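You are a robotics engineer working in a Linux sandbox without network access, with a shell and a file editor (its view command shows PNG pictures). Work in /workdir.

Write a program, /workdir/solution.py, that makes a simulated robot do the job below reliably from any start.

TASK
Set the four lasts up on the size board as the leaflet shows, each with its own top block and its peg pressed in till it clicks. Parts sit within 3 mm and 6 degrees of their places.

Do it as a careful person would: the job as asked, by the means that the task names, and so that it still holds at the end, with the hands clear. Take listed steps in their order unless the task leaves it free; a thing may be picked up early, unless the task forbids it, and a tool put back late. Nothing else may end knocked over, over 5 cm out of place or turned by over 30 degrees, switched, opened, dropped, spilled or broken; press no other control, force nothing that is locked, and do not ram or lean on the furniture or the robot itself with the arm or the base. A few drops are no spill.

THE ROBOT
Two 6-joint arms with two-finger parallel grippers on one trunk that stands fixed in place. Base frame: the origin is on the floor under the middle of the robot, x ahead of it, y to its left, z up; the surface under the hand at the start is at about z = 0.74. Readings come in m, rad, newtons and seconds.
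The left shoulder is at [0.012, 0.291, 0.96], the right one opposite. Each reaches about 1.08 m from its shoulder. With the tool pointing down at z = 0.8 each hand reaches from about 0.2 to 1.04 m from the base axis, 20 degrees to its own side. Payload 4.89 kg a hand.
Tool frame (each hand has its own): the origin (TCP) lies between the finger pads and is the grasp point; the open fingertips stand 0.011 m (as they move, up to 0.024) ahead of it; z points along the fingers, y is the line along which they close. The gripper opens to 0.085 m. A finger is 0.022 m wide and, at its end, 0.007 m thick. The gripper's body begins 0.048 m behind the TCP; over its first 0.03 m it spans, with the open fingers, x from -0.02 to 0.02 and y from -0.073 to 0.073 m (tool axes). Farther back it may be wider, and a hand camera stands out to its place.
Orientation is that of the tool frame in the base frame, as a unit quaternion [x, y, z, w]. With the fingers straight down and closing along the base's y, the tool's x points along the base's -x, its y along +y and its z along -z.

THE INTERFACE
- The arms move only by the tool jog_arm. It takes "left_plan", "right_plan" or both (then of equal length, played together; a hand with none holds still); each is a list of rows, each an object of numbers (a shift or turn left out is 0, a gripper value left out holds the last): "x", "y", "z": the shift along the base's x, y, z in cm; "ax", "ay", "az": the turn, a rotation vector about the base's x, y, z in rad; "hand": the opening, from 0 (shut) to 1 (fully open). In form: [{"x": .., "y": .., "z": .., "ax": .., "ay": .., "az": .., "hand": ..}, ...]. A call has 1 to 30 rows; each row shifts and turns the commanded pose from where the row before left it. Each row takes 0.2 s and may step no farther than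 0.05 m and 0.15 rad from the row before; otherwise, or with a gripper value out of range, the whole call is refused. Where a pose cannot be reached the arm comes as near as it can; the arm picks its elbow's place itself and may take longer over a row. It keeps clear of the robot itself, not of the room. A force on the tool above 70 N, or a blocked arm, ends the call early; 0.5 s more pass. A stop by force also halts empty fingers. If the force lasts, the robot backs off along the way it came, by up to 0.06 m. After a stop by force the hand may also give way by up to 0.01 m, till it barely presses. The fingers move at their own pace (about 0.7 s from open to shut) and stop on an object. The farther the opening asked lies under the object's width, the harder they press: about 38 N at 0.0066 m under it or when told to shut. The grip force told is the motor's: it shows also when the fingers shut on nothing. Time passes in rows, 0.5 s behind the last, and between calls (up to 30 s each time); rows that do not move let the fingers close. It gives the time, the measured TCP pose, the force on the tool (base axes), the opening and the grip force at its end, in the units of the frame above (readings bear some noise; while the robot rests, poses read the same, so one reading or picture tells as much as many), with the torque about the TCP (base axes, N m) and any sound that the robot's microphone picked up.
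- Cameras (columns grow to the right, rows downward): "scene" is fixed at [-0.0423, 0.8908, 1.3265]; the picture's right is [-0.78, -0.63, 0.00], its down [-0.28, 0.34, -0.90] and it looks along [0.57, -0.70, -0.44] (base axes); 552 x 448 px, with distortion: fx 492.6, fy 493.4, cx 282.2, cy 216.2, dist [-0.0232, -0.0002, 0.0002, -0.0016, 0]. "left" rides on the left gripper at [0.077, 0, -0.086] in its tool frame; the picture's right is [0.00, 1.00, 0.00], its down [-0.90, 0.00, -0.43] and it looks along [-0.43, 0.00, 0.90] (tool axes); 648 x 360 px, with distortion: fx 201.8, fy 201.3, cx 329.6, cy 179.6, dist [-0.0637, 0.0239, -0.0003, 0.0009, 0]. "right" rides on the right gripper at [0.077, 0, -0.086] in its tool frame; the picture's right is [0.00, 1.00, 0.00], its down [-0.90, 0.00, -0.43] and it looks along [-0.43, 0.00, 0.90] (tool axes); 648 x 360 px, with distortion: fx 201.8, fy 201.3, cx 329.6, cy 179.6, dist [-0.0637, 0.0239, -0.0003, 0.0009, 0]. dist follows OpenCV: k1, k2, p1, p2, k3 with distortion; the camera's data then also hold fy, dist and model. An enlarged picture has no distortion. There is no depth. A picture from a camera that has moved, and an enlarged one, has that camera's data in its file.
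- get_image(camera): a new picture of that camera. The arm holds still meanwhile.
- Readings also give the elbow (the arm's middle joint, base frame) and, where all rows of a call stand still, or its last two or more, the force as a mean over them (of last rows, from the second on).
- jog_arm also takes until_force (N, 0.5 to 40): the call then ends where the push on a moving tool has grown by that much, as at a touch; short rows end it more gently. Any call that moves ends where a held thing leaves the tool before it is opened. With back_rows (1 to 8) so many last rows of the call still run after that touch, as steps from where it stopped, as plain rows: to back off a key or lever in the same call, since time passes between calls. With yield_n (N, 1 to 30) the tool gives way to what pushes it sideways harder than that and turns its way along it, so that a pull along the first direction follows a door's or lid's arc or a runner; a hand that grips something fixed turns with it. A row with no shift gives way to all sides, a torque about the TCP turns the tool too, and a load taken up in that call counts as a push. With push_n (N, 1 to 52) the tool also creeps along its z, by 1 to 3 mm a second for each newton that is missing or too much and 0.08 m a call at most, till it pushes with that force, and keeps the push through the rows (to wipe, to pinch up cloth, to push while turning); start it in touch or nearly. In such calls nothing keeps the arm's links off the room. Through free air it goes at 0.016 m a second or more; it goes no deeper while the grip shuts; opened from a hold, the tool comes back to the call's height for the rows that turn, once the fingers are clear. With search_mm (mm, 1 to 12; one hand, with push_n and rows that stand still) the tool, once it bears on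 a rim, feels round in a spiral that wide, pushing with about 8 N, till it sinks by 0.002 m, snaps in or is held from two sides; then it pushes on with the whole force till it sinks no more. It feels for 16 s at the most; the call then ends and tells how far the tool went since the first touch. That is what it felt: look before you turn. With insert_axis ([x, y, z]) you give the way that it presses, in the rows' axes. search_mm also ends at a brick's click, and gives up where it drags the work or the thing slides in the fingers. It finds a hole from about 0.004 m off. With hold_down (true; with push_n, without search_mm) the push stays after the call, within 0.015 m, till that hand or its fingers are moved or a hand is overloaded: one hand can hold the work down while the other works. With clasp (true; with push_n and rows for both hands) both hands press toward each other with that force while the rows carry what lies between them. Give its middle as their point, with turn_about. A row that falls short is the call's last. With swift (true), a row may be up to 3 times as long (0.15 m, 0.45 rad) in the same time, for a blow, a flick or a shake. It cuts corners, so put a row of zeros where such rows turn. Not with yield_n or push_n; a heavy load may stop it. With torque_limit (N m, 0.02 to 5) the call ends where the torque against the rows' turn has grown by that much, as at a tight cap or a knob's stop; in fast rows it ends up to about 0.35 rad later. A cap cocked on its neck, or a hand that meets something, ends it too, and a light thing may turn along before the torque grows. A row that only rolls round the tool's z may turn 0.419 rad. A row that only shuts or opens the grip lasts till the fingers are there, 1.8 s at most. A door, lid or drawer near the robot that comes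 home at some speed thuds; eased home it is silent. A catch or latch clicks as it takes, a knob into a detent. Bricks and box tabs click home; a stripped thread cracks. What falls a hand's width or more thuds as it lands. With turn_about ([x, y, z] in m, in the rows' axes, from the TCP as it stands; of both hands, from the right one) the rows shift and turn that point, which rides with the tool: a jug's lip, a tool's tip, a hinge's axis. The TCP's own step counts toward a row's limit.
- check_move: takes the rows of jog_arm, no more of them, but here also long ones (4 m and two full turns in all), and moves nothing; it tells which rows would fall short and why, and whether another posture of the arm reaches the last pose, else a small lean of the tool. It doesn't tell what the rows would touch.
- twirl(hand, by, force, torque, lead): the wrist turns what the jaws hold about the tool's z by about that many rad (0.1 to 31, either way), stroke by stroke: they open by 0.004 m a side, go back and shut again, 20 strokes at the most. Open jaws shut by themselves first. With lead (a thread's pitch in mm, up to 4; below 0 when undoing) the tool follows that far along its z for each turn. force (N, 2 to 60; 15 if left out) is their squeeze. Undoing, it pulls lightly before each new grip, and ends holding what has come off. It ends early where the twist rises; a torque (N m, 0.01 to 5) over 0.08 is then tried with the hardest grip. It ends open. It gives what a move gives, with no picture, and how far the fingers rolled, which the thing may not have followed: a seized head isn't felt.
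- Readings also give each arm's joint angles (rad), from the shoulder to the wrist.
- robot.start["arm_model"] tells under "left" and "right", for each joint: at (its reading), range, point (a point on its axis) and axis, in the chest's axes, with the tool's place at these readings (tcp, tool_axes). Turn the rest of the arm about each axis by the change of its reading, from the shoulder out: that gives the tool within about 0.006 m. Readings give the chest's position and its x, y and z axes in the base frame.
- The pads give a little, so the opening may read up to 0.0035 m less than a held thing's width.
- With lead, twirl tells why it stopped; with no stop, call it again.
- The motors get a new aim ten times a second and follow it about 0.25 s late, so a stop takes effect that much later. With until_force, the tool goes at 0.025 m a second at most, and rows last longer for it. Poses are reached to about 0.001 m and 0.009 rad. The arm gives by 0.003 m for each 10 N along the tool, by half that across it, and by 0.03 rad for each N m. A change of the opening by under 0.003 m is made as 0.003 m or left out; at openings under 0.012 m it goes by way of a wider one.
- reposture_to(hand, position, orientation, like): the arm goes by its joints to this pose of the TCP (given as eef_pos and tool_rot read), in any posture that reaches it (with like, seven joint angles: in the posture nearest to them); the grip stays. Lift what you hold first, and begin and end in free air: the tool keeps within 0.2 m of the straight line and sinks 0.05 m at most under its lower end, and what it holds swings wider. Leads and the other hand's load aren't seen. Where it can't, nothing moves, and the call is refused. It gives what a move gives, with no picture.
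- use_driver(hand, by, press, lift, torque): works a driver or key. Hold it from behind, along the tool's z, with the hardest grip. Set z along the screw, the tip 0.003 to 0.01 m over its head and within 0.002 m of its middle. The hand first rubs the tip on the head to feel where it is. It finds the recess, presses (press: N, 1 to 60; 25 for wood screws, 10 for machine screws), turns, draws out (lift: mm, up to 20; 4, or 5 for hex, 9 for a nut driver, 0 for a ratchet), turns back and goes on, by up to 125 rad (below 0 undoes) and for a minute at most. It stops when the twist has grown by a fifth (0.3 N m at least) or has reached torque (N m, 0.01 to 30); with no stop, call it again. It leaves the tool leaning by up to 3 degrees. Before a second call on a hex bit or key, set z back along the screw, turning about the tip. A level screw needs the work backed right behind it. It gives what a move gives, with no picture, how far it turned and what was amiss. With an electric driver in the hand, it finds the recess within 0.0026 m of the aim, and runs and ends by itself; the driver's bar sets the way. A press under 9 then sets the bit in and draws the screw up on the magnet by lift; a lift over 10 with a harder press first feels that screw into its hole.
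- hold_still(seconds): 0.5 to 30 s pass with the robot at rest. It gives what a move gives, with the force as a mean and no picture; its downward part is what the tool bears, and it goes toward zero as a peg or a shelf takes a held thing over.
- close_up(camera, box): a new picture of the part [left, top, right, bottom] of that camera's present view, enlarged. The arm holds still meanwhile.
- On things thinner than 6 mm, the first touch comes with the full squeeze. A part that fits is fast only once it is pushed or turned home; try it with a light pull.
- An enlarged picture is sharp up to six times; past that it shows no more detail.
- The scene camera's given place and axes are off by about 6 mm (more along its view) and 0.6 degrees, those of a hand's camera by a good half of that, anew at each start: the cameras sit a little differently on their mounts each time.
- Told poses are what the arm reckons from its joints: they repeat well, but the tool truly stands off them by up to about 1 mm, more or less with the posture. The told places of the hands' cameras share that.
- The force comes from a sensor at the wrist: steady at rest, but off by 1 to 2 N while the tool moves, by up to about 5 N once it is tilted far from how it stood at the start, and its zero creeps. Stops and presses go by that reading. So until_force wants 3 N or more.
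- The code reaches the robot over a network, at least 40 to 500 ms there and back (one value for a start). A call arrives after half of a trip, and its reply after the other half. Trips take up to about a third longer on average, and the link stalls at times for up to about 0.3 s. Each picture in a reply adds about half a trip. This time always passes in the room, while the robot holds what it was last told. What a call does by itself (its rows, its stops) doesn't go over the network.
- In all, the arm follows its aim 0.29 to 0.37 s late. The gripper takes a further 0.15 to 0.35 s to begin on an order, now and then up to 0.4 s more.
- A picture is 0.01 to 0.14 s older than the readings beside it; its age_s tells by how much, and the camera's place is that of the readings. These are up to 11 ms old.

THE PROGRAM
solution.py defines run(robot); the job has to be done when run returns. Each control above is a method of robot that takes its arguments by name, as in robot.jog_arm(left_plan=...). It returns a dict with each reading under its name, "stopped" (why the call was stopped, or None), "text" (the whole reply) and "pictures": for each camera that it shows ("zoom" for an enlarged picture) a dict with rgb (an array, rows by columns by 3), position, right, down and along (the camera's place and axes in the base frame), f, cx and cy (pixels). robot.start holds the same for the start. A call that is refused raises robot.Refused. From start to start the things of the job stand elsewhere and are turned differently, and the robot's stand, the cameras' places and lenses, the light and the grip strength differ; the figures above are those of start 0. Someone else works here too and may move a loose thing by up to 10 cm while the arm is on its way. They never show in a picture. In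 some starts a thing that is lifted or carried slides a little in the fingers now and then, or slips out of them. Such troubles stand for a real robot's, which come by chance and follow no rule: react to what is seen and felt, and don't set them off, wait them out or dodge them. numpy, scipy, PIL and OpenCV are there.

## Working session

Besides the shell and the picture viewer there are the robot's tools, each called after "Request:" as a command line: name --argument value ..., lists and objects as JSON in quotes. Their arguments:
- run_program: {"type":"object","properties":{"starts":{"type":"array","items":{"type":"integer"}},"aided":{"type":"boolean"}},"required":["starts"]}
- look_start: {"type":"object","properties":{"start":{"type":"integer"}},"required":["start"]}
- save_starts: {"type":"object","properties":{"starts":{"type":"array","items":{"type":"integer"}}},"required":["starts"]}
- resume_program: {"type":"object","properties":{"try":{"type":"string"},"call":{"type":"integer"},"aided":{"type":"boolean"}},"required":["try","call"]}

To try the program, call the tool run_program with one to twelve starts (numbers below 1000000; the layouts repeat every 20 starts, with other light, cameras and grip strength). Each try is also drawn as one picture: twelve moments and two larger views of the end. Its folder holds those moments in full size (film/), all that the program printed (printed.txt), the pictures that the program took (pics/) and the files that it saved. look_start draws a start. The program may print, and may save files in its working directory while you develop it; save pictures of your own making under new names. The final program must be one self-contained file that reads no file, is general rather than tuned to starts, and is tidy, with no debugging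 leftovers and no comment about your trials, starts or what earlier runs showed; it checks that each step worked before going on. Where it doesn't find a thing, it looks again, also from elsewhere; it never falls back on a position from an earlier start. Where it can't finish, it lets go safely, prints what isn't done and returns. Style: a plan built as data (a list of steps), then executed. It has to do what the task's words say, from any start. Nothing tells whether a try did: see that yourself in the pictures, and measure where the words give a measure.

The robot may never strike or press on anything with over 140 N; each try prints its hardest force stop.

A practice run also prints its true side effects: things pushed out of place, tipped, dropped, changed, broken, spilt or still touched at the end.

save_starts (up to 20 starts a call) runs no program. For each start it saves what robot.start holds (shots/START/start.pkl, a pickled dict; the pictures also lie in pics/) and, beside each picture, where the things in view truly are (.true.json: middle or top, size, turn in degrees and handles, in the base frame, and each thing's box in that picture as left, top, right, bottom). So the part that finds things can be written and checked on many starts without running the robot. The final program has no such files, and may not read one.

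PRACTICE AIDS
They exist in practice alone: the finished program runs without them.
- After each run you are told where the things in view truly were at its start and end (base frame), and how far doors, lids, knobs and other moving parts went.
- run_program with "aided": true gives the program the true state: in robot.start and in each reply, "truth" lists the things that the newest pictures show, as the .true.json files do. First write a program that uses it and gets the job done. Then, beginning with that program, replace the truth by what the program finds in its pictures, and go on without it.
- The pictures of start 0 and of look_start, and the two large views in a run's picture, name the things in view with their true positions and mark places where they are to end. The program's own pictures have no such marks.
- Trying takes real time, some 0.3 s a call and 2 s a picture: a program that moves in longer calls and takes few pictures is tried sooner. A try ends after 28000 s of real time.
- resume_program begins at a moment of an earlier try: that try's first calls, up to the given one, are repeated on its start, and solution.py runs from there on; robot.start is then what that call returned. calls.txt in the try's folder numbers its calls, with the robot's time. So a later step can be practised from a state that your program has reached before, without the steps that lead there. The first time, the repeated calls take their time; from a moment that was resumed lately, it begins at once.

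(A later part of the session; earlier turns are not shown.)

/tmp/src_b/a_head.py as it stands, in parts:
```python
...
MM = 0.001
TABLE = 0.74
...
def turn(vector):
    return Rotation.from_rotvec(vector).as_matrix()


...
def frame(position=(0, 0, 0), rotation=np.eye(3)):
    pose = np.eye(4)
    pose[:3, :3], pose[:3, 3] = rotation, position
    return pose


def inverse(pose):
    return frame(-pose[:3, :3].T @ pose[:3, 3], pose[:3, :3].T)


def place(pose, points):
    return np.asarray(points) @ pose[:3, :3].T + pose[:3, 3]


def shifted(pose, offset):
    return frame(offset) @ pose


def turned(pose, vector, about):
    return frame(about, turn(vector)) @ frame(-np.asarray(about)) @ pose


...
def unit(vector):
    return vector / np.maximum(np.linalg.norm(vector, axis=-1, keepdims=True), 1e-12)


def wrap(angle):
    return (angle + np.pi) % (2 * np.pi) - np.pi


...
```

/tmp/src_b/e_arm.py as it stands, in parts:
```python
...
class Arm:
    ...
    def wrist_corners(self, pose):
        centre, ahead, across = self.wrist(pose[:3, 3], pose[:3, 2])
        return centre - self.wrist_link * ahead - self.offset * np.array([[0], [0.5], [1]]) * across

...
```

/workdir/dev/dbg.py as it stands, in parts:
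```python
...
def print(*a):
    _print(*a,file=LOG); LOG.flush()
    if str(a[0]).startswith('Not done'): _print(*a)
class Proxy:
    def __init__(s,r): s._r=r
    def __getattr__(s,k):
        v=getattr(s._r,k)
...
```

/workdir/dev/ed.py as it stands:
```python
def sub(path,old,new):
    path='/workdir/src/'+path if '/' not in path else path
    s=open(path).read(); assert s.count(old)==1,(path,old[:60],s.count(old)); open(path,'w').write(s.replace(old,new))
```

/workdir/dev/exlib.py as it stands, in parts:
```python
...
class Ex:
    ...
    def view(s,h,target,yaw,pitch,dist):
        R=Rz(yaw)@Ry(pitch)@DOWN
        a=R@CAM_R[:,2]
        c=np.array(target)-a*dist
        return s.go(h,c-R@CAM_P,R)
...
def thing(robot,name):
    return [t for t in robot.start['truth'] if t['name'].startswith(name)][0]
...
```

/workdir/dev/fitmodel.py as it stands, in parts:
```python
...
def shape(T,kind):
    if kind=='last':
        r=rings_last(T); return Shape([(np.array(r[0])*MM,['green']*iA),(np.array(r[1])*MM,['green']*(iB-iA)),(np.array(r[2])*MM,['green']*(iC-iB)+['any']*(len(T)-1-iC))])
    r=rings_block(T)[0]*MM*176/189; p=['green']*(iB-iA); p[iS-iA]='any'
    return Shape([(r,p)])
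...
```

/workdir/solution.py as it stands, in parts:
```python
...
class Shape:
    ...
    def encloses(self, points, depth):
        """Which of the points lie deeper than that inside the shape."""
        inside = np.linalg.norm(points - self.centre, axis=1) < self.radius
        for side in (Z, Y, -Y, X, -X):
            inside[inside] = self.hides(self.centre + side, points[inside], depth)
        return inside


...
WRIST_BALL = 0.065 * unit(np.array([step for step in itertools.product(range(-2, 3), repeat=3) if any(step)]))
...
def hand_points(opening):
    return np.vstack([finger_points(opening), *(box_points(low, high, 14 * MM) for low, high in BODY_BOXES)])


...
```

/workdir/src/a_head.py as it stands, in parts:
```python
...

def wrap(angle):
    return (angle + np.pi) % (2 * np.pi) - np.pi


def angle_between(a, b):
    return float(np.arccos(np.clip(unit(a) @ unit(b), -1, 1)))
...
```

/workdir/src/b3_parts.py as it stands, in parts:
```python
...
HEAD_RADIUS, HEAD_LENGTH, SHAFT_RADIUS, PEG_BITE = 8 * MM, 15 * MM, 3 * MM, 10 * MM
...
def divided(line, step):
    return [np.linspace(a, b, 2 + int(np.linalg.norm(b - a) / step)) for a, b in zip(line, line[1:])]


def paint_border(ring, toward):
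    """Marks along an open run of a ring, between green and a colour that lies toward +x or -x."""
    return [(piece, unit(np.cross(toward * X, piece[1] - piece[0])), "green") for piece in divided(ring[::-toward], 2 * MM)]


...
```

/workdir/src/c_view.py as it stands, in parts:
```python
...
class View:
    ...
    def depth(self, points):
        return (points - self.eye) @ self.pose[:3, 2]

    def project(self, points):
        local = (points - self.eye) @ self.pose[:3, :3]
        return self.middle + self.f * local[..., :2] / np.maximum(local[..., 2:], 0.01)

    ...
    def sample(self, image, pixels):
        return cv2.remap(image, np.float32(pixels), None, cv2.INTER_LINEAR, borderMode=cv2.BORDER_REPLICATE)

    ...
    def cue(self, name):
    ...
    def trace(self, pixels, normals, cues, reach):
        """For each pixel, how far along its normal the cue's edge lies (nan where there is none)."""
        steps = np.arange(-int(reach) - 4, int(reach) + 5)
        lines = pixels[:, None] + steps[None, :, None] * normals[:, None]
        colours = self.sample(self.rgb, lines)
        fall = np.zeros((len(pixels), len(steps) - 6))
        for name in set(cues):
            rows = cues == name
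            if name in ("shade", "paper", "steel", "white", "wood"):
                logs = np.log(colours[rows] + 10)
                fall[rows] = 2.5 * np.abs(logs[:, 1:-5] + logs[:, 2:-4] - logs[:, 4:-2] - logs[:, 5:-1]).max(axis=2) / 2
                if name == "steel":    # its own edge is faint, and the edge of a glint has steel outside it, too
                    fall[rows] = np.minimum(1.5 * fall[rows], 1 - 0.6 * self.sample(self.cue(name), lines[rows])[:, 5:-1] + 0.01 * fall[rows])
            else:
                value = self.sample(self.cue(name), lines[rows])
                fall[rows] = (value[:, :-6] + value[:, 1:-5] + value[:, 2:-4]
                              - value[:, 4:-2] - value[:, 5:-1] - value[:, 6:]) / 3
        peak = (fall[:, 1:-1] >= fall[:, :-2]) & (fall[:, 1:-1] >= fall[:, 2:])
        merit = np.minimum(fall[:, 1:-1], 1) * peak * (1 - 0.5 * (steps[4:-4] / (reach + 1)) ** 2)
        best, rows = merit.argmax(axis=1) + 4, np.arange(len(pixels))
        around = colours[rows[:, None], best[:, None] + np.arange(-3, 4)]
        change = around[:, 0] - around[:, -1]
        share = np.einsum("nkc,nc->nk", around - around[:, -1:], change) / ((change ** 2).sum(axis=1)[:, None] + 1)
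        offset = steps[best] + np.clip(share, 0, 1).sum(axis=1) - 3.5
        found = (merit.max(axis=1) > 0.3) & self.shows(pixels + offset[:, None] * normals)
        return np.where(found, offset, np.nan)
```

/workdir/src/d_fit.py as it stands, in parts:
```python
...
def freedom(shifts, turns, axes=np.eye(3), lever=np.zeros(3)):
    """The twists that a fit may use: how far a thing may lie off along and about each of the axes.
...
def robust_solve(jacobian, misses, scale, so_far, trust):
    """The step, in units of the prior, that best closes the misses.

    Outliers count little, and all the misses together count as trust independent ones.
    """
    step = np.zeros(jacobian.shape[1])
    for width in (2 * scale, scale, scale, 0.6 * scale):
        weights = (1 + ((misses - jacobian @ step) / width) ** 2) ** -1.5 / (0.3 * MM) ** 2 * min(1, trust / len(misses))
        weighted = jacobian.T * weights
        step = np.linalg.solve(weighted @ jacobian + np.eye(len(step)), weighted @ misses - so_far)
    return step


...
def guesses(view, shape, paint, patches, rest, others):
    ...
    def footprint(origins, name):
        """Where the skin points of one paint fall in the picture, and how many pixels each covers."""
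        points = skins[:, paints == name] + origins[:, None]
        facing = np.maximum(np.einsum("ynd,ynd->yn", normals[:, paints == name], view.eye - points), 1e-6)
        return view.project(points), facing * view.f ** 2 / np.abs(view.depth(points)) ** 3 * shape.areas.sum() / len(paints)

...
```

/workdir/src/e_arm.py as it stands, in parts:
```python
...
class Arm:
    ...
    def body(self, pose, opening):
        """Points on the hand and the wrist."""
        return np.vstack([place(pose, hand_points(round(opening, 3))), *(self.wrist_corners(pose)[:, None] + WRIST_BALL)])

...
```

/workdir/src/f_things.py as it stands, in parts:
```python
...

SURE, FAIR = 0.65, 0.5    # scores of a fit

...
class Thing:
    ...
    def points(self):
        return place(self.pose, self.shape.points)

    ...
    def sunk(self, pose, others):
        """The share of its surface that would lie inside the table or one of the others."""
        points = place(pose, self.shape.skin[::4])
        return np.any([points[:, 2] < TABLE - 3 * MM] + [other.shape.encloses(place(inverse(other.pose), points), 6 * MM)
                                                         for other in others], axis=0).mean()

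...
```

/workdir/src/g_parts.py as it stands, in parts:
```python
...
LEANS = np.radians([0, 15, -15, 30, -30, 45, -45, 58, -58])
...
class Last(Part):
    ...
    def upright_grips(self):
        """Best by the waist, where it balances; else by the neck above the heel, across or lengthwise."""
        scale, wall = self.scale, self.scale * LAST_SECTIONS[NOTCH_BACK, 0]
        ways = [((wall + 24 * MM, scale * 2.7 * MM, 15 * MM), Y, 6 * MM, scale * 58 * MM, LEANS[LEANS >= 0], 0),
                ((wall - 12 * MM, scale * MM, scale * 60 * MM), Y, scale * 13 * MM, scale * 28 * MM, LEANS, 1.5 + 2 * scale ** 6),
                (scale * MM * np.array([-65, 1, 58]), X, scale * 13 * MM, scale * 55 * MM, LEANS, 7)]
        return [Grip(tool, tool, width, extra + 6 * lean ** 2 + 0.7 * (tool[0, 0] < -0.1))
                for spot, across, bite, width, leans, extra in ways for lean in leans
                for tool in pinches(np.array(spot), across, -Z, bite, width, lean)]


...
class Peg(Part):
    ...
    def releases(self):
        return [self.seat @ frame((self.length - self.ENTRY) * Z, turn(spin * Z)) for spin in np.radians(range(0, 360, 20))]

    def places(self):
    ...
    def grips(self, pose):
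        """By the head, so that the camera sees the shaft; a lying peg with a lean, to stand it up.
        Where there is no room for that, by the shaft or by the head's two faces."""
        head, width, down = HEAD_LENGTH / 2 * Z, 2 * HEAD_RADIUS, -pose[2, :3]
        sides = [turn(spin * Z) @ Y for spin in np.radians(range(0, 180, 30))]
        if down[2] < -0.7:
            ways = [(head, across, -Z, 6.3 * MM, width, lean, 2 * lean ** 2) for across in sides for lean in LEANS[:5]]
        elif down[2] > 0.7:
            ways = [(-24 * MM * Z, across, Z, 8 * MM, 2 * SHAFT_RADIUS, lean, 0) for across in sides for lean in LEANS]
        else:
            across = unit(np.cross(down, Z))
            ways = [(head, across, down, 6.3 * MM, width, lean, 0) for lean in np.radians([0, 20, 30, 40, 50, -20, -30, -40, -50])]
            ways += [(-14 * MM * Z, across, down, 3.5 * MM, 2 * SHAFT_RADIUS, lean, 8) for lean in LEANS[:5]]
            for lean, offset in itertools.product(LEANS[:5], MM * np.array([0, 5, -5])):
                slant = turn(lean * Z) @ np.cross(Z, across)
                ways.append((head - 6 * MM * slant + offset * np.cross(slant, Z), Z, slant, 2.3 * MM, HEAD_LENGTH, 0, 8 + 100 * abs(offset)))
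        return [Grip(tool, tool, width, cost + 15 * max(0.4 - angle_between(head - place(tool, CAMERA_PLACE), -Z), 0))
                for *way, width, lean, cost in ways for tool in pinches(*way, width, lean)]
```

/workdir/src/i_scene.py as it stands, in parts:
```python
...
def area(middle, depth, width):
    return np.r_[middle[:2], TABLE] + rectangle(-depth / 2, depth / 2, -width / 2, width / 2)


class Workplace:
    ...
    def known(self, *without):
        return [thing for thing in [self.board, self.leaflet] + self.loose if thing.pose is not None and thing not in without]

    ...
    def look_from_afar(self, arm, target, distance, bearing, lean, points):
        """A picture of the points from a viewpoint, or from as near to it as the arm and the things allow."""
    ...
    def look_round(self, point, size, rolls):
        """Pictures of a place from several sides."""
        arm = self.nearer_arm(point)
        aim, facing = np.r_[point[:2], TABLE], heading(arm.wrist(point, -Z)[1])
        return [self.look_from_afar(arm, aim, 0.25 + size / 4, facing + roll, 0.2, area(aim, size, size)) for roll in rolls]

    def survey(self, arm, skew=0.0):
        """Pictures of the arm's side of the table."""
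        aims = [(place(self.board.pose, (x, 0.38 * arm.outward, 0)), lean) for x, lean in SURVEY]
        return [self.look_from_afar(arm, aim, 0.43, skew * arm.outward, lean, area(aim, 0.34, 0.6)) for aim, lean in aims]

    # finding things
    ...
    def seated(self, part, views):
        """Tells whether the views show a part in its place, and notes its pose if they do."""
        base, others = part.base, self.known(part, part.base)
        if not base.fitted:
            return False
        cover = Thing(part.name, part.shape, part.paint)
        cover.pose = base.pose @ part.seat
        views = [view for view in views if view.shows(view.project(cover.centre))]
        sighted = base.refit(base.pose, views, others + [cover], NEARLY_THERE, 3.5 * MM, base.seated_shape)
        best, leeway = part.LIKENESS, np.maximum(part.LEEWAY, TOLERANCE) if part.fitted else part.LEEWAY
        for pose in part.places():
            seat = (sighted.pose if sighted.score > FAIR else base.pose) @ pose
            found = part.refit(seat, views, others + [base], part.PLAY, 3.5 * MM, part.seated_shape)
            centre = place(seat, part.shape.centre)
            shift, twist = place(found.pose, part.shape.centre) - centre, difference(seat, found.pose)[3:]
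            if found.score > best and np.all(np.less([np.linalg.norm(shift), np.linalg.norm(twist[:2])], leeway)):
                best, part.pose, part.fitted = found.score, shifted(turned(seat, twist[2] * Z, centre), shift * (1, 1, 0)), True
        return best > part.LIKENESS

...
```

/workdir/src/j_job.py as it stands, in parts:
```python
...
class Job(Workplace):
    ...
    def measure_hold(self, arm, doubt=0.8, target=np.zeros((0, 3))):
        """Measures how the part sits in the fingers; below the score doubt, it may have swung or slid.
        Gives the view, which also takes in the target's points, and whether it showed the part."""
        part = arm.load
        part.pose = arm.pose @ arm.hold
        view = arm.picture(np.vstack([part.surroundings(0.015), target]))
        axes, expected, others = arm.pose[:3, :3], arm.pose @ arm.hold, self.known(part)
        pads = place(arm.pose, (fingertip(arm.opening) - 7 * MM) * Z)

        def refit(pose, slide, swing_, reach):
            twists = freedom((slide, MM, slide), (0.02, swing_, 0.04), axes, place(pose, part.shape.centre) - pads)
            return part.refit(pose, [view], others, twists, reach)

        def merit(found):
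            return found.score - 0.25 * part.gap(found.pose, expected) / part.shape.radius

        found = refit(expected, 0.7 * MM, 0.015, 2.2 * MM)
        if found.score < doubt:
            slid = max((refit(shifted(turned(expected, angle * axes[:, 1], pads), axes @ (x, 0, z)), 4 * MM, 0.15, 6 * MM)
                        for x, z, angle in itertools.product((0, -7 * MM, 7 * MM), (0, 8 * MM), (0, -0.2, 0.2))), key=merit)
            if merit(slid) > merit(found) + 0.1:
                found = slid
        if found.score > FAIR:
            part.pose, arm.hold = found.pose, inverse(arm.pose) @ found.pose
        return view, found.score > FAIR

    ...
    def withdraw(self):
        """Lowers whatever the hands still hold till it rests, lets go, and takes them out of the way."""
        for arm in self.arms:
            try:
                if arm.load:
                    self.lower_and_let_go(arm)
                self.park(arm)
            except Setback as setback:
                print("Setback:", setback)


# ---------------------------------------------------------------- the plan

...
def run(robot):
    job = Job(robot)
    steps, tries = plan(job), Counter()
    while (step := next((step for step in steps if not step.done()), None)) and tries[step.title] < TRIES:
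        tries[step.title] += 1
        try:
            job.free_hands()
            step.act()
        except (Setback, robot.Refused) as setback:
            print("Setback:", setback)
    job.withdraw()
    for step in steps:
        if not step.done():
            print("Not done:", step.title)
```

```bash
cd /workdir && python3 - <<'E'
import sys; sys.path.insert(0,'dev')
from ed import sub
sub('a_head.py','''def wrap(angle):
    return (angle + np.pi) % (2 * np.pi) - np.pi


''','')
sub('f_things.py','SURE, FAIR = 0.65, 0.5    # scores of a fit','FAIR = 0.5    # the score above which a fit is believed')
sub('b3_parts.py','''    return [(piece, unit(np.cross(toward * X, piece[1] - piece[0])), "green") for piece in divided(ring[::-toward], 2 * MM)]''',
'''    return [(piece, unit(np.cross(toward * X, piece[1] - piece[0])), "green")
            for piece in divided(ring[::-toward], 2 * MM)]''')
sub('c_view.py','''                    fall[rows] = np.minimum(1.5 * fall[rows], 1 - 0.6 * self.sample(self.cue(name), lines[rows])[:, 5:-1] + 0.01 * fall[rows])''',
'''                    outside = self.sample(self.cue(name), lines[rows])[:, 5:-1]
                    fall[rows] = np.minimum(1.5 * fall[rows], 1 - 0.6 * outside + 0.01 * fall[rows])''')
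sub('d_fit.py','''        weights = (1 + ((misses - jacobian @ step) / width) ** 2) ** -1.5 / (0.3 * MM) ** 2 * min(1, trust / len(misses))
        weighted = jacobian.T * weights
''','''        weights = (1 + ((misses - jacobian @ step) / width) ** 2) ** -1.5 * min(1, trust / len(misses))
        weighted = jacobian.T * weights / (0.3 * MM) ** 2
''')
sub('d_fit.py','''        return view.project(points), facing * view.f ** 2 / np.abs(view.depth(points)) ** 3 * shape.areas.sum() / len(paints)''',
'''        patch = shape.areas.sum() / len(paints)
        return view.project(points), patch * facing * view.f ** 2 / np.abs(view.depth(points)) ** 3''')
sub('e_arm.py','''        return np.vstack([place(pose, hand_points(round(opening, 3))), *(self.wrist_corners(pose)[:, None] + WRIST_BALL)])''',
'''        wrist = self.wrist_corners(pose)[:, None] + WRIST_BALL
        return np.vstack([place(pose, hand_points(round(opening, 3))), *wrist])''')
sub('f_things.py','''        return np.any([points[:, 2] < TABLE - 3 * MM] + [other.shape.encloses(place(inverse(other.pose), points), 6 * MM)
                                                         for other in others], axis=0).mean()''',
'''        inside = [other.shape.encloses(place(inverse(other.pose), points), 6 * MM) for other in others]
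        return np.any([points[:, 2] < TABLE - 3 * MM, *inside], axis=0).mean()''')
sub('g_parts.py','''        ways = [((wall + 24 * MM, scale * 2.7 * MM, 15 * MM), Y, 6 * MM, scale * 58 * MM, LEANS[LEANS >= 0], 0),
                ((wall - 12 * MM, scale * MM, scale * 60 * MM), Y, scale * 13 * MM, scale * 28 * MM, LEANS, 1.5 + 2 * scale ** 6),
''','''        waist, neck = (wall + 24 * MM, scale * 2.7 * MM, 15 * MM), (wall - 12 * MM, scale * MM, scale * 60 * MM)
        ways = [(waist, Y, 6 * MM, scale * 58 * MM, LEANS[LEANS >= 0], 0),
                (neck, Y, scale * 13 * MM, scale * 28 * MM, LEANS, 1.5 + 2 * scale ** 6),
''')
sub('g_parts.py','''        return [self.seat @ frame((self.length - self.ENTRY) * Z, turn(spin * Z)) for spin in np.radians(range(0, 360, 20))]''',
'''        return [self.seat @ frame((self.length - self.ENTRY) * Z, turn(spin * Z))
                for spin in np.radians(range(0, 360, 20))]''')
sub('g_parts.py','''            ways = [(head, across, down, 6.3 * MM, width, lean, 0) for lean in np.radians([0, 20, 30, 40, 50, -20, -30, -40, -50])]''',
'''            ways = [(head, across, down, 6.3 * MM, width, lean, 0)
                    for lean in np.radians([0, 20, 30, 40, 50, -20, -30, -40, -50])]''')
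sub('g_parts.py','''                ways.append((head - 6 * MM * slant + offset * np.cross(slant, Z), Z, slant, 2.3 * MM, HEAD_LENGTH, 0, 8 + 100 * abs(offset)))''',
'''                spot = head - 6 * MM * slant + offset * np.cross(slant, Z)
                ways.append((spot, Z, slant, 2.3 * MM, HEAD_LENGTH, 0, 8 + 100 * abs(offset)))''')
sub('i_scene.py','''        return [thing for thing in [self.board, self.leaflet] + self.loose if thing.pose is not None and thing not in without]''',
'''        return [thing for thing in (self.board, self.leaflet, *self.loose)
                if thing.pose is not None and thing not in without]''')
sub('i_scene.py','''        return [self.look_from_afar(arm, aim, 0.25 + size / 4, facing + roll, 0.2, area(aim, size, size)) for roll in rolls]''',
'''        return [self.look_from_afar(arm, aim, 0.25 + size / 4, facing + roll, 0.2, area(aim, size, size))
                for roll in rolls]''')
sub('i_scene.py','''        return [self.look_from_afar(arm, aim, 0.43, skew * arm.outward, lean, area(aim, 0.34, 0.6)) for aim, lean in aims]''',
'''        return [self.look_from_afar(arm, aim, 0.43, skew * arm.outward, lean, area(aim, 0.34, 0.6))
                for aim, lean in aims]''')
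sub('i_scene.py','''                best, part.pose, part.fitted = found.score, shifted(turned(seat, twist[2] * Z, centre), shift * (1, 1, 0)), True''',
'''                best, part.fitted = found.score, True
                part.pose = shifted(turned(seat, twist[2] * Z, centre), shift * (1, 1, 0))''')
sub('j_job.py','''            slid = max((refit(shifted(turned(expected, angle * axes[:, 1], pads), axes @ (x, 0, z)), 4 * MM, 0.15, 6 * MM)
                        for x, z, angle in itertools.product((0, -7 * MM, 7 * MM), (0, 8 * MM), (0, -0.2, 0.2))), key=merit)
''','''            seeds = [shifted(turned(expected, angle * axes[:, 1], pads), axes @ (x, 0, z))
                     for x, z, angle in itertools.product((0, -7 * MM, 7 * MM), (0, 8 * MM), (0, -0.2, 0.2))]
            slid = max((refit(seed, 4 * MM, 0.15, 6 * MM) for seed in seeds), key=merit)
''')
sub('j_job.py','''        def refit(pose, slide, swing_, reach):
            twists = freedom((slide, MM, slide), (0.02, swing_, 0.04), axes,''','''        def refit(pose, slide, sway, reach):
            twists = freedom((slide, MM, slide), (0.02, sway, 0.04), axes,''')
sub('j_job.py','''        except (Setback, robot.Refused) as setback:
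            print("Setback:", setback)
    job.withdraw()''','''        except Exception as setback:    # a refused call or a failed reckoning is met like any other setback
            print("Setback:", setback)
    job.withdraw()''')
sub('j_job.py','''            except Setback as setback:
                print("Setback:", setback)


# ---''','''            except (Setback, arm.robot.Refused) as setback:
                print("Setback:", setback)


# ---''')
s=open('dev/dbg.py').read()
s=s.replace("    _print(*a,file=LOG); LOG.flush()\n","    _print(*a,file=LOG)\n    if a[0]=='Setback:' and not isinstance(a[1],Setback):\n        import traceback; traceback.print_exc(file=LOG); _print('BUG',repr(a[1])[:200])\n    LOG.flush()\n")
open('dev/dbg.py','w').write(s)
E
python3 dev/build.py; awk 'length>120' solution.py | wc -l; python3 dev/build.py dev/dbg.py; python3 -c "import ast;ast.parse(open('solution.py').read())"; grep -n "wrap(" dev/dbg.py dev/drop.py src/*.py
```

```text
0
```

Request:
run_program --starts '[80,81,82,83,84,85,86,87,88,89]' --aided true

```text
start 80: the program ran to its end; ended at 848 s after 393 calls; force stops 0; side effects: none; picture: runs/025_start80/film.png
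truly, at the start (base frame, m): red-toed last middle [0.497, -0.225, 0.77], turned -43.0 degrees; red-striped top block middle [0.782, 0.526, 0.758], turned 90.0 degrees; yellow-toed last middle [0.701, 0.302, 0.773], turned -17.0 degrees; yellow-striped top block middle [0.744, -0.307, 0.759], turned 172.0 degrees; blue-toed last middle [0.86, -0.414, 0.775], turned 65.0 degrees; blue-striped top block middle [0.669, 0.58, 0.761], turned -154.0 degrees; white-toed last middle [0.481, 0.445, 0.778], turned -14.0 degrees; white-striped top block middle [0.703, -0.2, 0.762], turned 105.0 degrees; locking peg middle [0.753, 0.442, 0.746], turned -85.0 degrees; locking peg middle [0.543, -0.376, 0.746], turned 119.0 degrees; locking peg middle [0.639, -0.393, 0.778], turned -90.0 degrees; locking peg middle [0.695, 0.473, 0.78], turned -90.0 degrees; last leaflet middle [0.925, 0.026, 0.873], turned -92.0 degrees
truly, at the end (base frame, m): red-toed last middle [0.625, 0.172, 0.78], turned 0.0 degrees; red-striped top block middle [0.62, 0.173, 0.792], turned -1.0 degrees; yellow-toed last middle [0.631, 0.087, 0.783], turned 0.0 degrees; yellow-striped top block middle [0.626, 0.088, 0.796], turned 1.0 degrees; blue-toed last middle [0.638, -0.002, 0.785], turned 0.0 degrees; blue-striped top block middle [0.632, -0.001, 0.8], turned 0.0 degrees; white-toed last middle [0.644, -0.092, 0.788], turned 0.0 degrees; white-striped top block middle [0.637, -0.091, 0.803], turned 0.0 degrees; locking peg middle [0.607, 0.174, 0.795], turned -162.0 degrees; locking peg middle [0.611, 0.088, 0.799], turned -107.0 degrees; locking peg middle [0.616, 0.0, 0.802], turned 8.0 degrees; locking peg middle [0.621, -0.09, 0.806], turned 146.0 degrees

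start 81: the program ran to its end; ended at 889 s after 382 calls; force stops 0; side effects: none; picture: runs/025_start81/film.png
truly, at the start (base frame, m): red-toed last middle [0.354, -0.42, 0.77], turned -116.0 degrees; red-striped top block middle [0.435, 0.447, 0.758], turned 10.0 degrees; yellow-toed last middle [0.617, 0.174, 0.773], turned 16.0 degrees; yellow-striped top block middle [0.825, -0.467, 0.759], turned 116.0 degrees; blue-toed last middle [0.523, -0.296, 0.775], turned -5.0 degrees; blue-striped top block middle [0.745, 0.418, 0.761], turned 58.0 degrees; white-toed last middle [0.404, 0.238, 0.778], turned -148.0 degrees; white-striped top block middle [0.724, -0.403, 0.762], turned -156.0 degrees; locking peg middle [0.843, 0.326, 0.746], turned -96.0 degrees; locking peg middle [0.622, -0.398, 0.746], turned -48.0 degrees; locking peg middle [0.589, -0.493, 0.778], turned -90.0 degrees; locking peg middle [0.645, 0.373, 0.78], turned -90.0 degrees; last leaflet middle [0.837, -0.07, 0.873], turned -87.0 degrees
truly, at the end (base frame, m): red-toed last middle [0.575, 0.072, 0.78], turned 0.0 degrees; red-striped top block middle [0.57, 0.074, 0.792], turned 0.0 degrees; yellow-toed last middle [0.581, -0.014, 0.783], turned 0.0 degrees; yellow-striped top block middle [0.575, -0.012, 0.796], turned 1.0 degrees; blue-toed last middle [0.588, -0.1, 0.785], turned 0.0 degrees; blue-striped top block middle [0.581, -0.1, 0.8], turned 0.0 degrees; white-toed last middle [0.595, -0.192, 0.788], turned 0.0 degrees; white-striped top block middle [0.588, -0.19, 0.803], turned 0.0 degrees; locking peg middle [0.556, 0.074, 0.795], turned -163.0 degrees; locking peg middle [0.561, -0.012, 0.799], turned -176.0 degrees; locking peg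 middle [0.566, -0.098, 0.802], turned 43.0 degrees; locking peg middle [0.571, -0.19, 0.806], turned 149.0 degrees

start 82: the program ran to its end; ended at 829 s after 379 calls; force stops 0; side effects: none; picture: runs/025_start82/film.png
truly, at the start (base frame, m): red-toed last middle [0.674, -0.278, 0.77], turned -6.0 degrees; red-striped top block middle [0.88, 0.381, 0.758], turned 3.0 degrees; yellow-toed last middle [0.475, 0.281, 0.773], turned 8.0 degrees; yellow-striped top block middle [0.694, -0.18, 0.759], turned 17.0 degrees; blue-toed last middle [0.48, -0.183, 0.775], turned 11.0 degrees; blue-striped top block middle [0.846, 0.29, 0.761], turned 95.0 degrees; white-toed last middle [0.564, 0.389, 0.778], turned 8.0 degrees; white-striped top block middle [0.729, -0.389, 0.762], turned 160.0 degrees; locking peg middle [0.71, 0.499, 0.746], turned 9.0 degrees; locking peg middle [0.559, -0.451, 0.746], turned 48.0 degrees; locking peg middle [0.589, -0.393, 0.778], turned -90.0 degrees; locking peg middle [0.645, 0.473, 0.78], turned -90.0 degrees; last leaflet middle [0.855, -0.002, 0.873], turned -89.0 degrees
truly, at the end (base frame, m): red-toed last middle [0.575, 0.171, 0.78], turned 0.0 degrees; red-striped top block middle [0.57, 0.172, 0.792], turned 0.0 degrees; yellow-toed last middle [0.582, 0.086, 0.783], turned 1.0 degrees; yellow-striped top block middle [0.576, 0.087, 0.796], turned 0.0 degrees; blue-toed last middle [0.588, -0.002, 0.785], turned 0.0 degrees; blue-striped top block middle [0.581, -0.001, 0.8], turned 0.0 degrees; white-toed last middle [0.595, -0.092, 0.788], turned 0.0 degrees; white-striped top block middle [0.588, -0.09, 0.803], turned 0.0 degrees; locking peg middle [0.557, 0.173, 0.795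], turned 175.0 degrees; locking peg middle [0.561, 0.088, 0.799], turned -99.0 degrees; locking peg middle [0.566, 0.0, 0.802], turned -141.0 degrees; locking peg middle [0.571, -0.089, 0.806], turned 145.0 degrees

start 83: the program ran to its end; ended at 946 s after 473 calls; force stops 0; side effects: none; picture: runs/025_start83/film.png
truly, at the start (base frame, m): red-toed last middle [0.802, -0.275, 0.77], turned 136.0 degrees; red-striped top block middle [0.787, 0.414, 0.758], turned 44.0 degrees; yellow-toed last middle [0.507, 0.339, 0.773], turned 2.0 degrees; yellow-striped top block middle [0.646, -0.431, 0.759], turned -150.0 degrees; blue-toed last middle [0.492, -0.224, 0.775], turned -167.0 degrees; blue-striped top block middle [0.611, 0.617, 0.761], turned 85.0 degrees; white-toed last middle [0.605, 0.43, 0.778], turned -2.0 degrees; white-striped top block middle [0.666, -0.24, 0.762], turned -5.0 degrees; locking peg middle [0.504, 0.521, 0.746], turned 162.0 degrees; locking peg middle [0.523, -0.378, 0.746], turned 162.0 degrees; locking peg middle [0.589, -0.343, 0.778], turned -90.0 degrees; locking peg middle [0.645, 0.523, 0.78], turned -90.0 degrees; last leaflet middle [0.872, 0.073, 0.873], turned -90.0 degrees
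truly, at the end (base frame, m): red-toed last middle [0.576, 0.222, 0.78], turned 0.0 degrees; red-striped top block middle [0.571, 0.223, 0.792], turned 0.0 degrees; yellow-toed last middle [0.581, 0.136, 0.783], turned 0.0 degrees; yellow-striped top block middle [0.575, 0.137, 0.796], turned 0.0 degrees; blue-toed last middle [0.588, 0.048, 0.785], turned 1.0 degrees; blue-striped top block middle [0.582, 0.05, 0.8], turned 0.0 degrees; white-toed last middle [0.595, -0.042, 0.788], turned 0.0 degrees; white-striped top block middle [0.588, -0.041, 0.803], turned -1.0 degrees; locking peg middle [0.557, 0.224, 0.795], turned -45.0 degrees; locking peg middle [0.561, 0.138, 0.799], turned -77.0 degrees; locking peg middle [0.566, 0.05, 0.802], turned -105.0 degrees; locking peg middle [0.572, -0.04, 0.806], turned -107.0 degrees

start 84: the program ran to its end; ended at 1069 s after 500 calls; force stops 0; side effects: none; picture: runs/025_start84/film.png
truly, at the start (base frame, m): red-toed last middle [0.506, -0.231, 0.77], turned -12.0 degrees; red-striped top block middle [0.707, 0.633, 0.758], turned 80.0 degrees; yellow-toed last middle [0.485, 0.326, 0.773], turned 177.0 degrees; yellow-striped top block middle [0.727, -0.374, 0.759], turned -46.0 degrees; blue-toed last middle [0.606, -0.126, 0.775], turned -179.0 degrees; blue-striped top block middle [0.708, 0.346, 0.761], turned -127.0 degrees; white-toed last middle [0.69, 0.449, 0.778], turned 2.0 degrees; white-striped top block middle [0.546, -0.449, 0.762], turned 21.0 degrees; locking peg middle [0.54, 0.466, 0.746], turned 70.0 degrees; locking peg middle [0.763, -0.189, 0.746], turned 75.0 degrees; locking peg middle [0.589, -0.343, 0.778], turned -90.0 degrees; locking peg middle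 [0.645, 0.523, 0.78], turned -90.0 degrees; last leaflet middle [0.876, 0.1, 0.873], turned -90.0 degrees
truly, at the end (base frame, m): red-toed last middle [0.576, 0.221, 0.78], turned -1.0 degrees; red-striped top block middle [0.571, 0.222, 0.792], turned 0.0 degrees; yellow-toed last middle [0.581, 0.136, 0.783], turned 0.0 degrees; yellow-striped top block middle [0.576, 0.137, 0.796], turned 1.0 degrees; blue-toed last middle [0.588, 0.049, 0.785], turned 1.0 degrees; blue-striped top block middle [0.582, 0.049, 0.8], turned 1.0 degrees; white-toed last middle [0.594, -0.041, 0.788], turned -1.0 degrees; white-striped top block middle [0.587, -0.04, 0.803], turned -1.0 degrees; locking peg middle [0.557, 0.224, 0.795], turned -162.0 degrees; locking peg middle [0.561, 0.138, 0.799], turned -120.0 degrees; locking peg middle [0.566, 0.05, 0.802], turned 104.0 degrees; locking peg middle [0.571, -0.039, 0.806], turned 72.0 degrees

start 85: the program ran to its end; ended at 1070 s after 474 calls; force stops 0; side effects: none; picture: runs/025_start85/film.png
truly, at the start (base frame, m): red-toed last middle [0.43, -0.346, 0.77], turned -91.0 degrees; red-striped top block middle [0.616, 0.572, 0.758], turned -84.0 degrees; yellow-toed last middle [0.531, 0.327, 0.773], turned 0.0 degrees; yellow-striped top block middle [0.727, -0.395, 0.759], turned -76.0 degrees; blue-toed last middle [0.556, -0.203, 0.775], turned -6.0 degrees; blue-striped top block middle [0.744, 0.349, 0.761], turned 44.0 degrees; white-toed last middle [0.468, 0.487, 0.778], turned 119.0 degrees; white-striped top block middle [0.556, -0.483, 0.762], turned -48.0 degrees; locking peg middle [0.656, 0.317, 0.746], turned -145.0 degrees; locking peg middle [0.695, -0.145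, 0.746], turned -168.0 degrees; locking peg middle [0.589, -0.393, 0.778], turned -90.0 degrees; locking peg middle [0.645, 0.473, 0.78], turned -90.0 degrees; last leaflet middle [0.869, 0.053, 0.873], turned -93.0 degrees
truly, at the end (base frame, m): red-toed last middle [0.576, 0.172, 0.78], turned -1.0 degrees; red-striped top block middle [0.57, 0.173, 0.792], turned -1.0 degrees; yellow-toed last middle [0.582, 0.087, 0.783], turned 0.0 degrees; yellow-striped top block middle [0.576, 0.088, 0.796], turned 0.0 degrees; blue-toed last middle [0.587, -0.001, 0.785], turned 1.0 degrees; blue-striped top block middle [0.581, 0.0, 0.8], turned 1.0 degrees; white-toed last middle [0.594, -0.092, 0.788], turned 0.0 degrees; white-striped top block middle [0.588, -0.091, 0.803], turned 0.0 degrees; locking peg middle [0.656, 0.317, 0.746], turned -145.0 degrees; locking peg middle [0.695, -0.145, 0.746], turned -168.0 degrees; locking peg middle [0.361, -0.175, 0.746], turned -12.0 degrees; locking peg middle [0.571, -0.09, 0.806], turned 165.0 degrees
Not done: set the blue peg in its place
Not done: press the blue peg in till it clicks
Not done: set the yellow peg in its place
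Not done: press the yellow peg in till it clicks
Not done: set the red peg in its place
Not done: press the red peg in till it clicks
Not done: look the board over

start 86: the program ran to its end; ended at 1340 s after 592 calls; force stops 0; side effects: none; picture: runs/025_start86/film.png
truly, at the start (base frame, m): red-toed last middle [0.515, -0.441, 0.77], turned 84.0 degrees; red-striped top block middle [0.824, 0.227, 0.758], turned -102.0 degrees; yellow-toed last middle [0.591, 0.227, 0.773], turned 5.0 degrees; yellow-striped top block middle [0.749, -0.401, 0.759], turned -111.0 degrees; blue-toed last middle [0.582, -0.263, 0.775], turned -172.0 degrees; blue-striped top block middle [0.876, 0.328, 0.761], turned -40.0 degrees; white-toed last middle [0.584, 0.389, 0.778], turned 130.0 degrees; white-striped top block middle [0.73, -0.301, 0.762], turned 100.0 degrees; locking peg middle [0.766, 0.118, 0.746], turned 7.0 degrees; locking peg middle [0.619, -0.373, 0.746], turned -102.0 degrees; locking peg middle [0.639, -0.443, 0.778], turned -90.0 degrees; locking peg middle [0.695, 0.423, 0.78], turned -90.0 degrees; last leaflet middle [0.904, -0.06, 0.873], turned -87.0 degrees
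truly, at the end (base frame, m): red-toed last middle [0.625, 0.122, 0.781], turned 0.0 degrees; red-striped top block middle [0.621, 0.123, 0.794], turned -1.0 degrees; yellow-toed last middle [0.631, 0.037, 0.783], turned 0.0 degrees; yellow-striped top block middle [0.625, 0.038, 0.796], turned 0.0 degrees; blue-toed last middle [0.638, -0.052, 0.785], turned 0.0 degrees; blue-striped top block middle [0.631, -0.051, 0.8], turned 0.0 degrees; white-toed last middle [0.645, -0.142, 0.788], turned -1.0 degrees; white-striped top block middle [0.638, -0.14, 0.803], turned -1.0 degrees; locking peg middle [0.607, 0.124, 0.797], turned 128.0 degrees; locking peg middle [0.611, 0.039, 0.799], turned 69.0 degrees; locking peg middle [0.616, -0.05, 0.802], turned 57.0 degrees; locking peg middle [0.621, -0.139, 0.806], turned 93.0 degrees

start 87: the program ran to its end; ended at 910 s after 419 calls; force stops 0; side effects: none; picture: runs/025_start87/film.png
truly, at the start (base frame, m): red-toed last middle [0.647, -0.305, 0.77], turned 4.0 degrees; red-striped top block middle [0.889, 0.298, 0.758], turned -85.0 degrees; yellow-toed last middle [0.479, 0.232, 0.773], turned 5.0 degrees; yellow-striped top block middle [0.719, -0.385, 0.759], turned -11.0 degrees; blue-toed last middle [0.465, -0.258, 0.775], turned -4.0 degrees; blue-striped top block middle [0.802, 0.438, 0.761], turned -106.0 degrees; white-toed last middle [0.592, 0.337, 0.778], turned -8.0 degrees; white-striped top block middle [0.807, -0.303, 0.762], turned -161.0 degrees; locking peg middle [0.806, 0.278, 0.746], turned 64.0 degrees; locking peg middle [0.545, -0.392, 0.746], turned -58.0 degrees; locking peg middle [0.589, -0.443, 0.778], turned -90.0 degrees; locking peg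 middle [0.645, 0.423, 0.78], turned -90.0 degrees; last leaflet middle [0.844, -0.008, 0.873], turned -90.0 degrees
truly, at the end (base frame, m): red-toed last middle [0.575, 0.122, 0.78], turned 1.0 degrees; red-striped top block middle [0.569, 0.123, 0.792], turned 1.0 degrees; yellow-toed last middle [0.582, 0.037, 0.783], turned 1.0 degrees; yellow-striped top block middle [0.576, 0.039, 0.796], turned 0.0 degrees; blue-toed last middle [0.588, -0.051, 0.785], turned 1.0 degrees; blue-striped top block middle [0.582, -0.051, 0.8], turned 1.0 degrees; white-toed last middle [0.594, -0.142, 0.788], turned 1.0 degrees; white-striped top block middle [0.587, -0.14, 0.803], turned 1.0 degrees; locking peg middle [0.556, 0.124, 0.795], turned 37.0 degrees; locking peg middle [0.562, 0.039, 0.799], turned -98.0 degrees; locking peg middle [0.566, -0.05, 0.802], turned -37.0 degrees; locking peg middle [0.571, -0.14, 0.806], turned 62.0 degrees

start 88: the program ran to its end; ended at 1146 s after 555 calls; force stops 0; side effects: none; picture: runs/025_start88/film.png
truly, at the start (base frame, m): red-toed last middle [0.685, -0.354, 0.77], turned 159.0 degrees; red-striped top block middle [0.829, 0.033, 0.758], turned -43.0 degrees; yellow-toed last middle [0.697, 0.251, 0.773], turned -6.0 degrees; yellow-striped top block middle [0.937, -0.435, 0.759], turned -158.0 degrees; blue-toed last middle [0.683, -0.246, 0.775], turned 0.0 degrees; blue-striped top block middle [0.837, 0.197, 0.761], turned -96.0 degrees; white-toed last middle [0.905, 0.361, 0.778], turned -102.0 degrees; white-striped top block middle [0.919, -0.296, 0.762], turned 141.0 degrees; locking peg middle [0.565, 0.398, 0.746], turned 13.0 degrees; locking peg middle [0.855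, -0.417, 0.746], turned -9.0 degrees; locking peg middle [0.689, -0.443, 0.778], turned -90.0 degrees; locking peg middle [0.745, 0.423, 0.78], turned -90.0 degrees
truly, at the end (base frame, m): red-toed last middle [0.674, 0.122, 0.781], turned 0.0 degrees; red-striped top block middle [0.669, 0.122, 0.794], turned 0.0 degrees; yellow-toed last middle [0.681, 0.036, 0.783], turned 0.0 degrees; yellow-striped top block middle [0.675, 0.038, 0.796], turned 0.0 degrees; blue-toed last middle [0.688, -0.051, 0.785], turned 0.0 degrees; blue-striped top block middle [0.682, -0.05, 0.8], turned 1.0 degrees; white-toed last middle [0.695, -0.141, 0.788], turned -1.0 degrees; white-striped top block middle [0.688, -0.139, 0.803], turned 1.0 degrees; locking peg middle [0.656, 0.124, 0.797], turned -161.0 degrees; locking peg middle [0.661, 0.038, 0.799], turned -119.0 degrees; locking peg middle [0.666, -0.049, 0.802], turned 32.0 degrees; locking peg middle [0.672, -0.138, 0.806], turned -26.0 degrees

start 89: the program ran to its end; ended at 965 s after 410 calls; force stops 0; side effects: none; picture: runs/025_start89/film.png
truly, at the start (base frame, m): red-toed last middle [0.717, -0.308, 0.77], turned 0.0 degrees; red-striped top block middle [0.659, 0.567, 0.758], turned -58.0 degrees; yellow-toed last middle [0.744, 0.295, 0.773], turned 168.0 degrees; yellow-striped top block middle [0.713, -0.462, 0.759], turned -146.0 degrees; blue-toed last middle [0.686, -0.212, 0.775], turned 6.0 degrees; blue-striped top block middle [0.917, 0.492, 0.761], turned 39.0 degrees; white-toed last middle [0.671, 0.425, 0.778], turned -18.0 degrees; white-striped top block middle [0.954, -0.194, 0.762], turned -72.0 degrees; locking peg middle [0.833, 0.467, 0.746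], turned -72.0 degrees; locking peg middle [0.599, -0.312, 0.746], turned -121.0 degrees; locking peg middle [0.739, -0.393, 0.778], turned -90.0 degrees; locking peg middle [0.795, 0.473, 0.78], turned -90.0 degrees
truly, at the end (base frame, m): red-toed last middle [0.725, 0.171, 0.781], turned 0.0 degrees; red-striped top block middle [0.721, 0.172, 0.794], turned 0.0 degrees; yellow-toed last middle [0.731, 0.087, 0.783], turned 1.0 degrees; yellow-striped top block middle [0.726, 0.088, 0.796], turned 0.0 degrees; blue-toed last middle [0.738, -0.001, 0.785], turned 0.0 degrees; blue-striped top block middle [0.731, 0.001, 0.8], turned 0.0 degrees; white-toed last middle [0.745, -0.092, 0.788], turned 0.0 degrees; white-striped top block middle [0.738, -0.09, 0.803], turned 0.0 degrees; locking peg middle [0.707, 0.173, 0.797], turned -162.0 degrees; locking peg middle [0.711, 0.088, 0.799], turned -100.0 degrees; locking peg middle [0.716, 0.001, 0.802], turned -176.0 degrees; locking peg middle [0.721, -0.089, 0.806], turned -47.0 degrees
```

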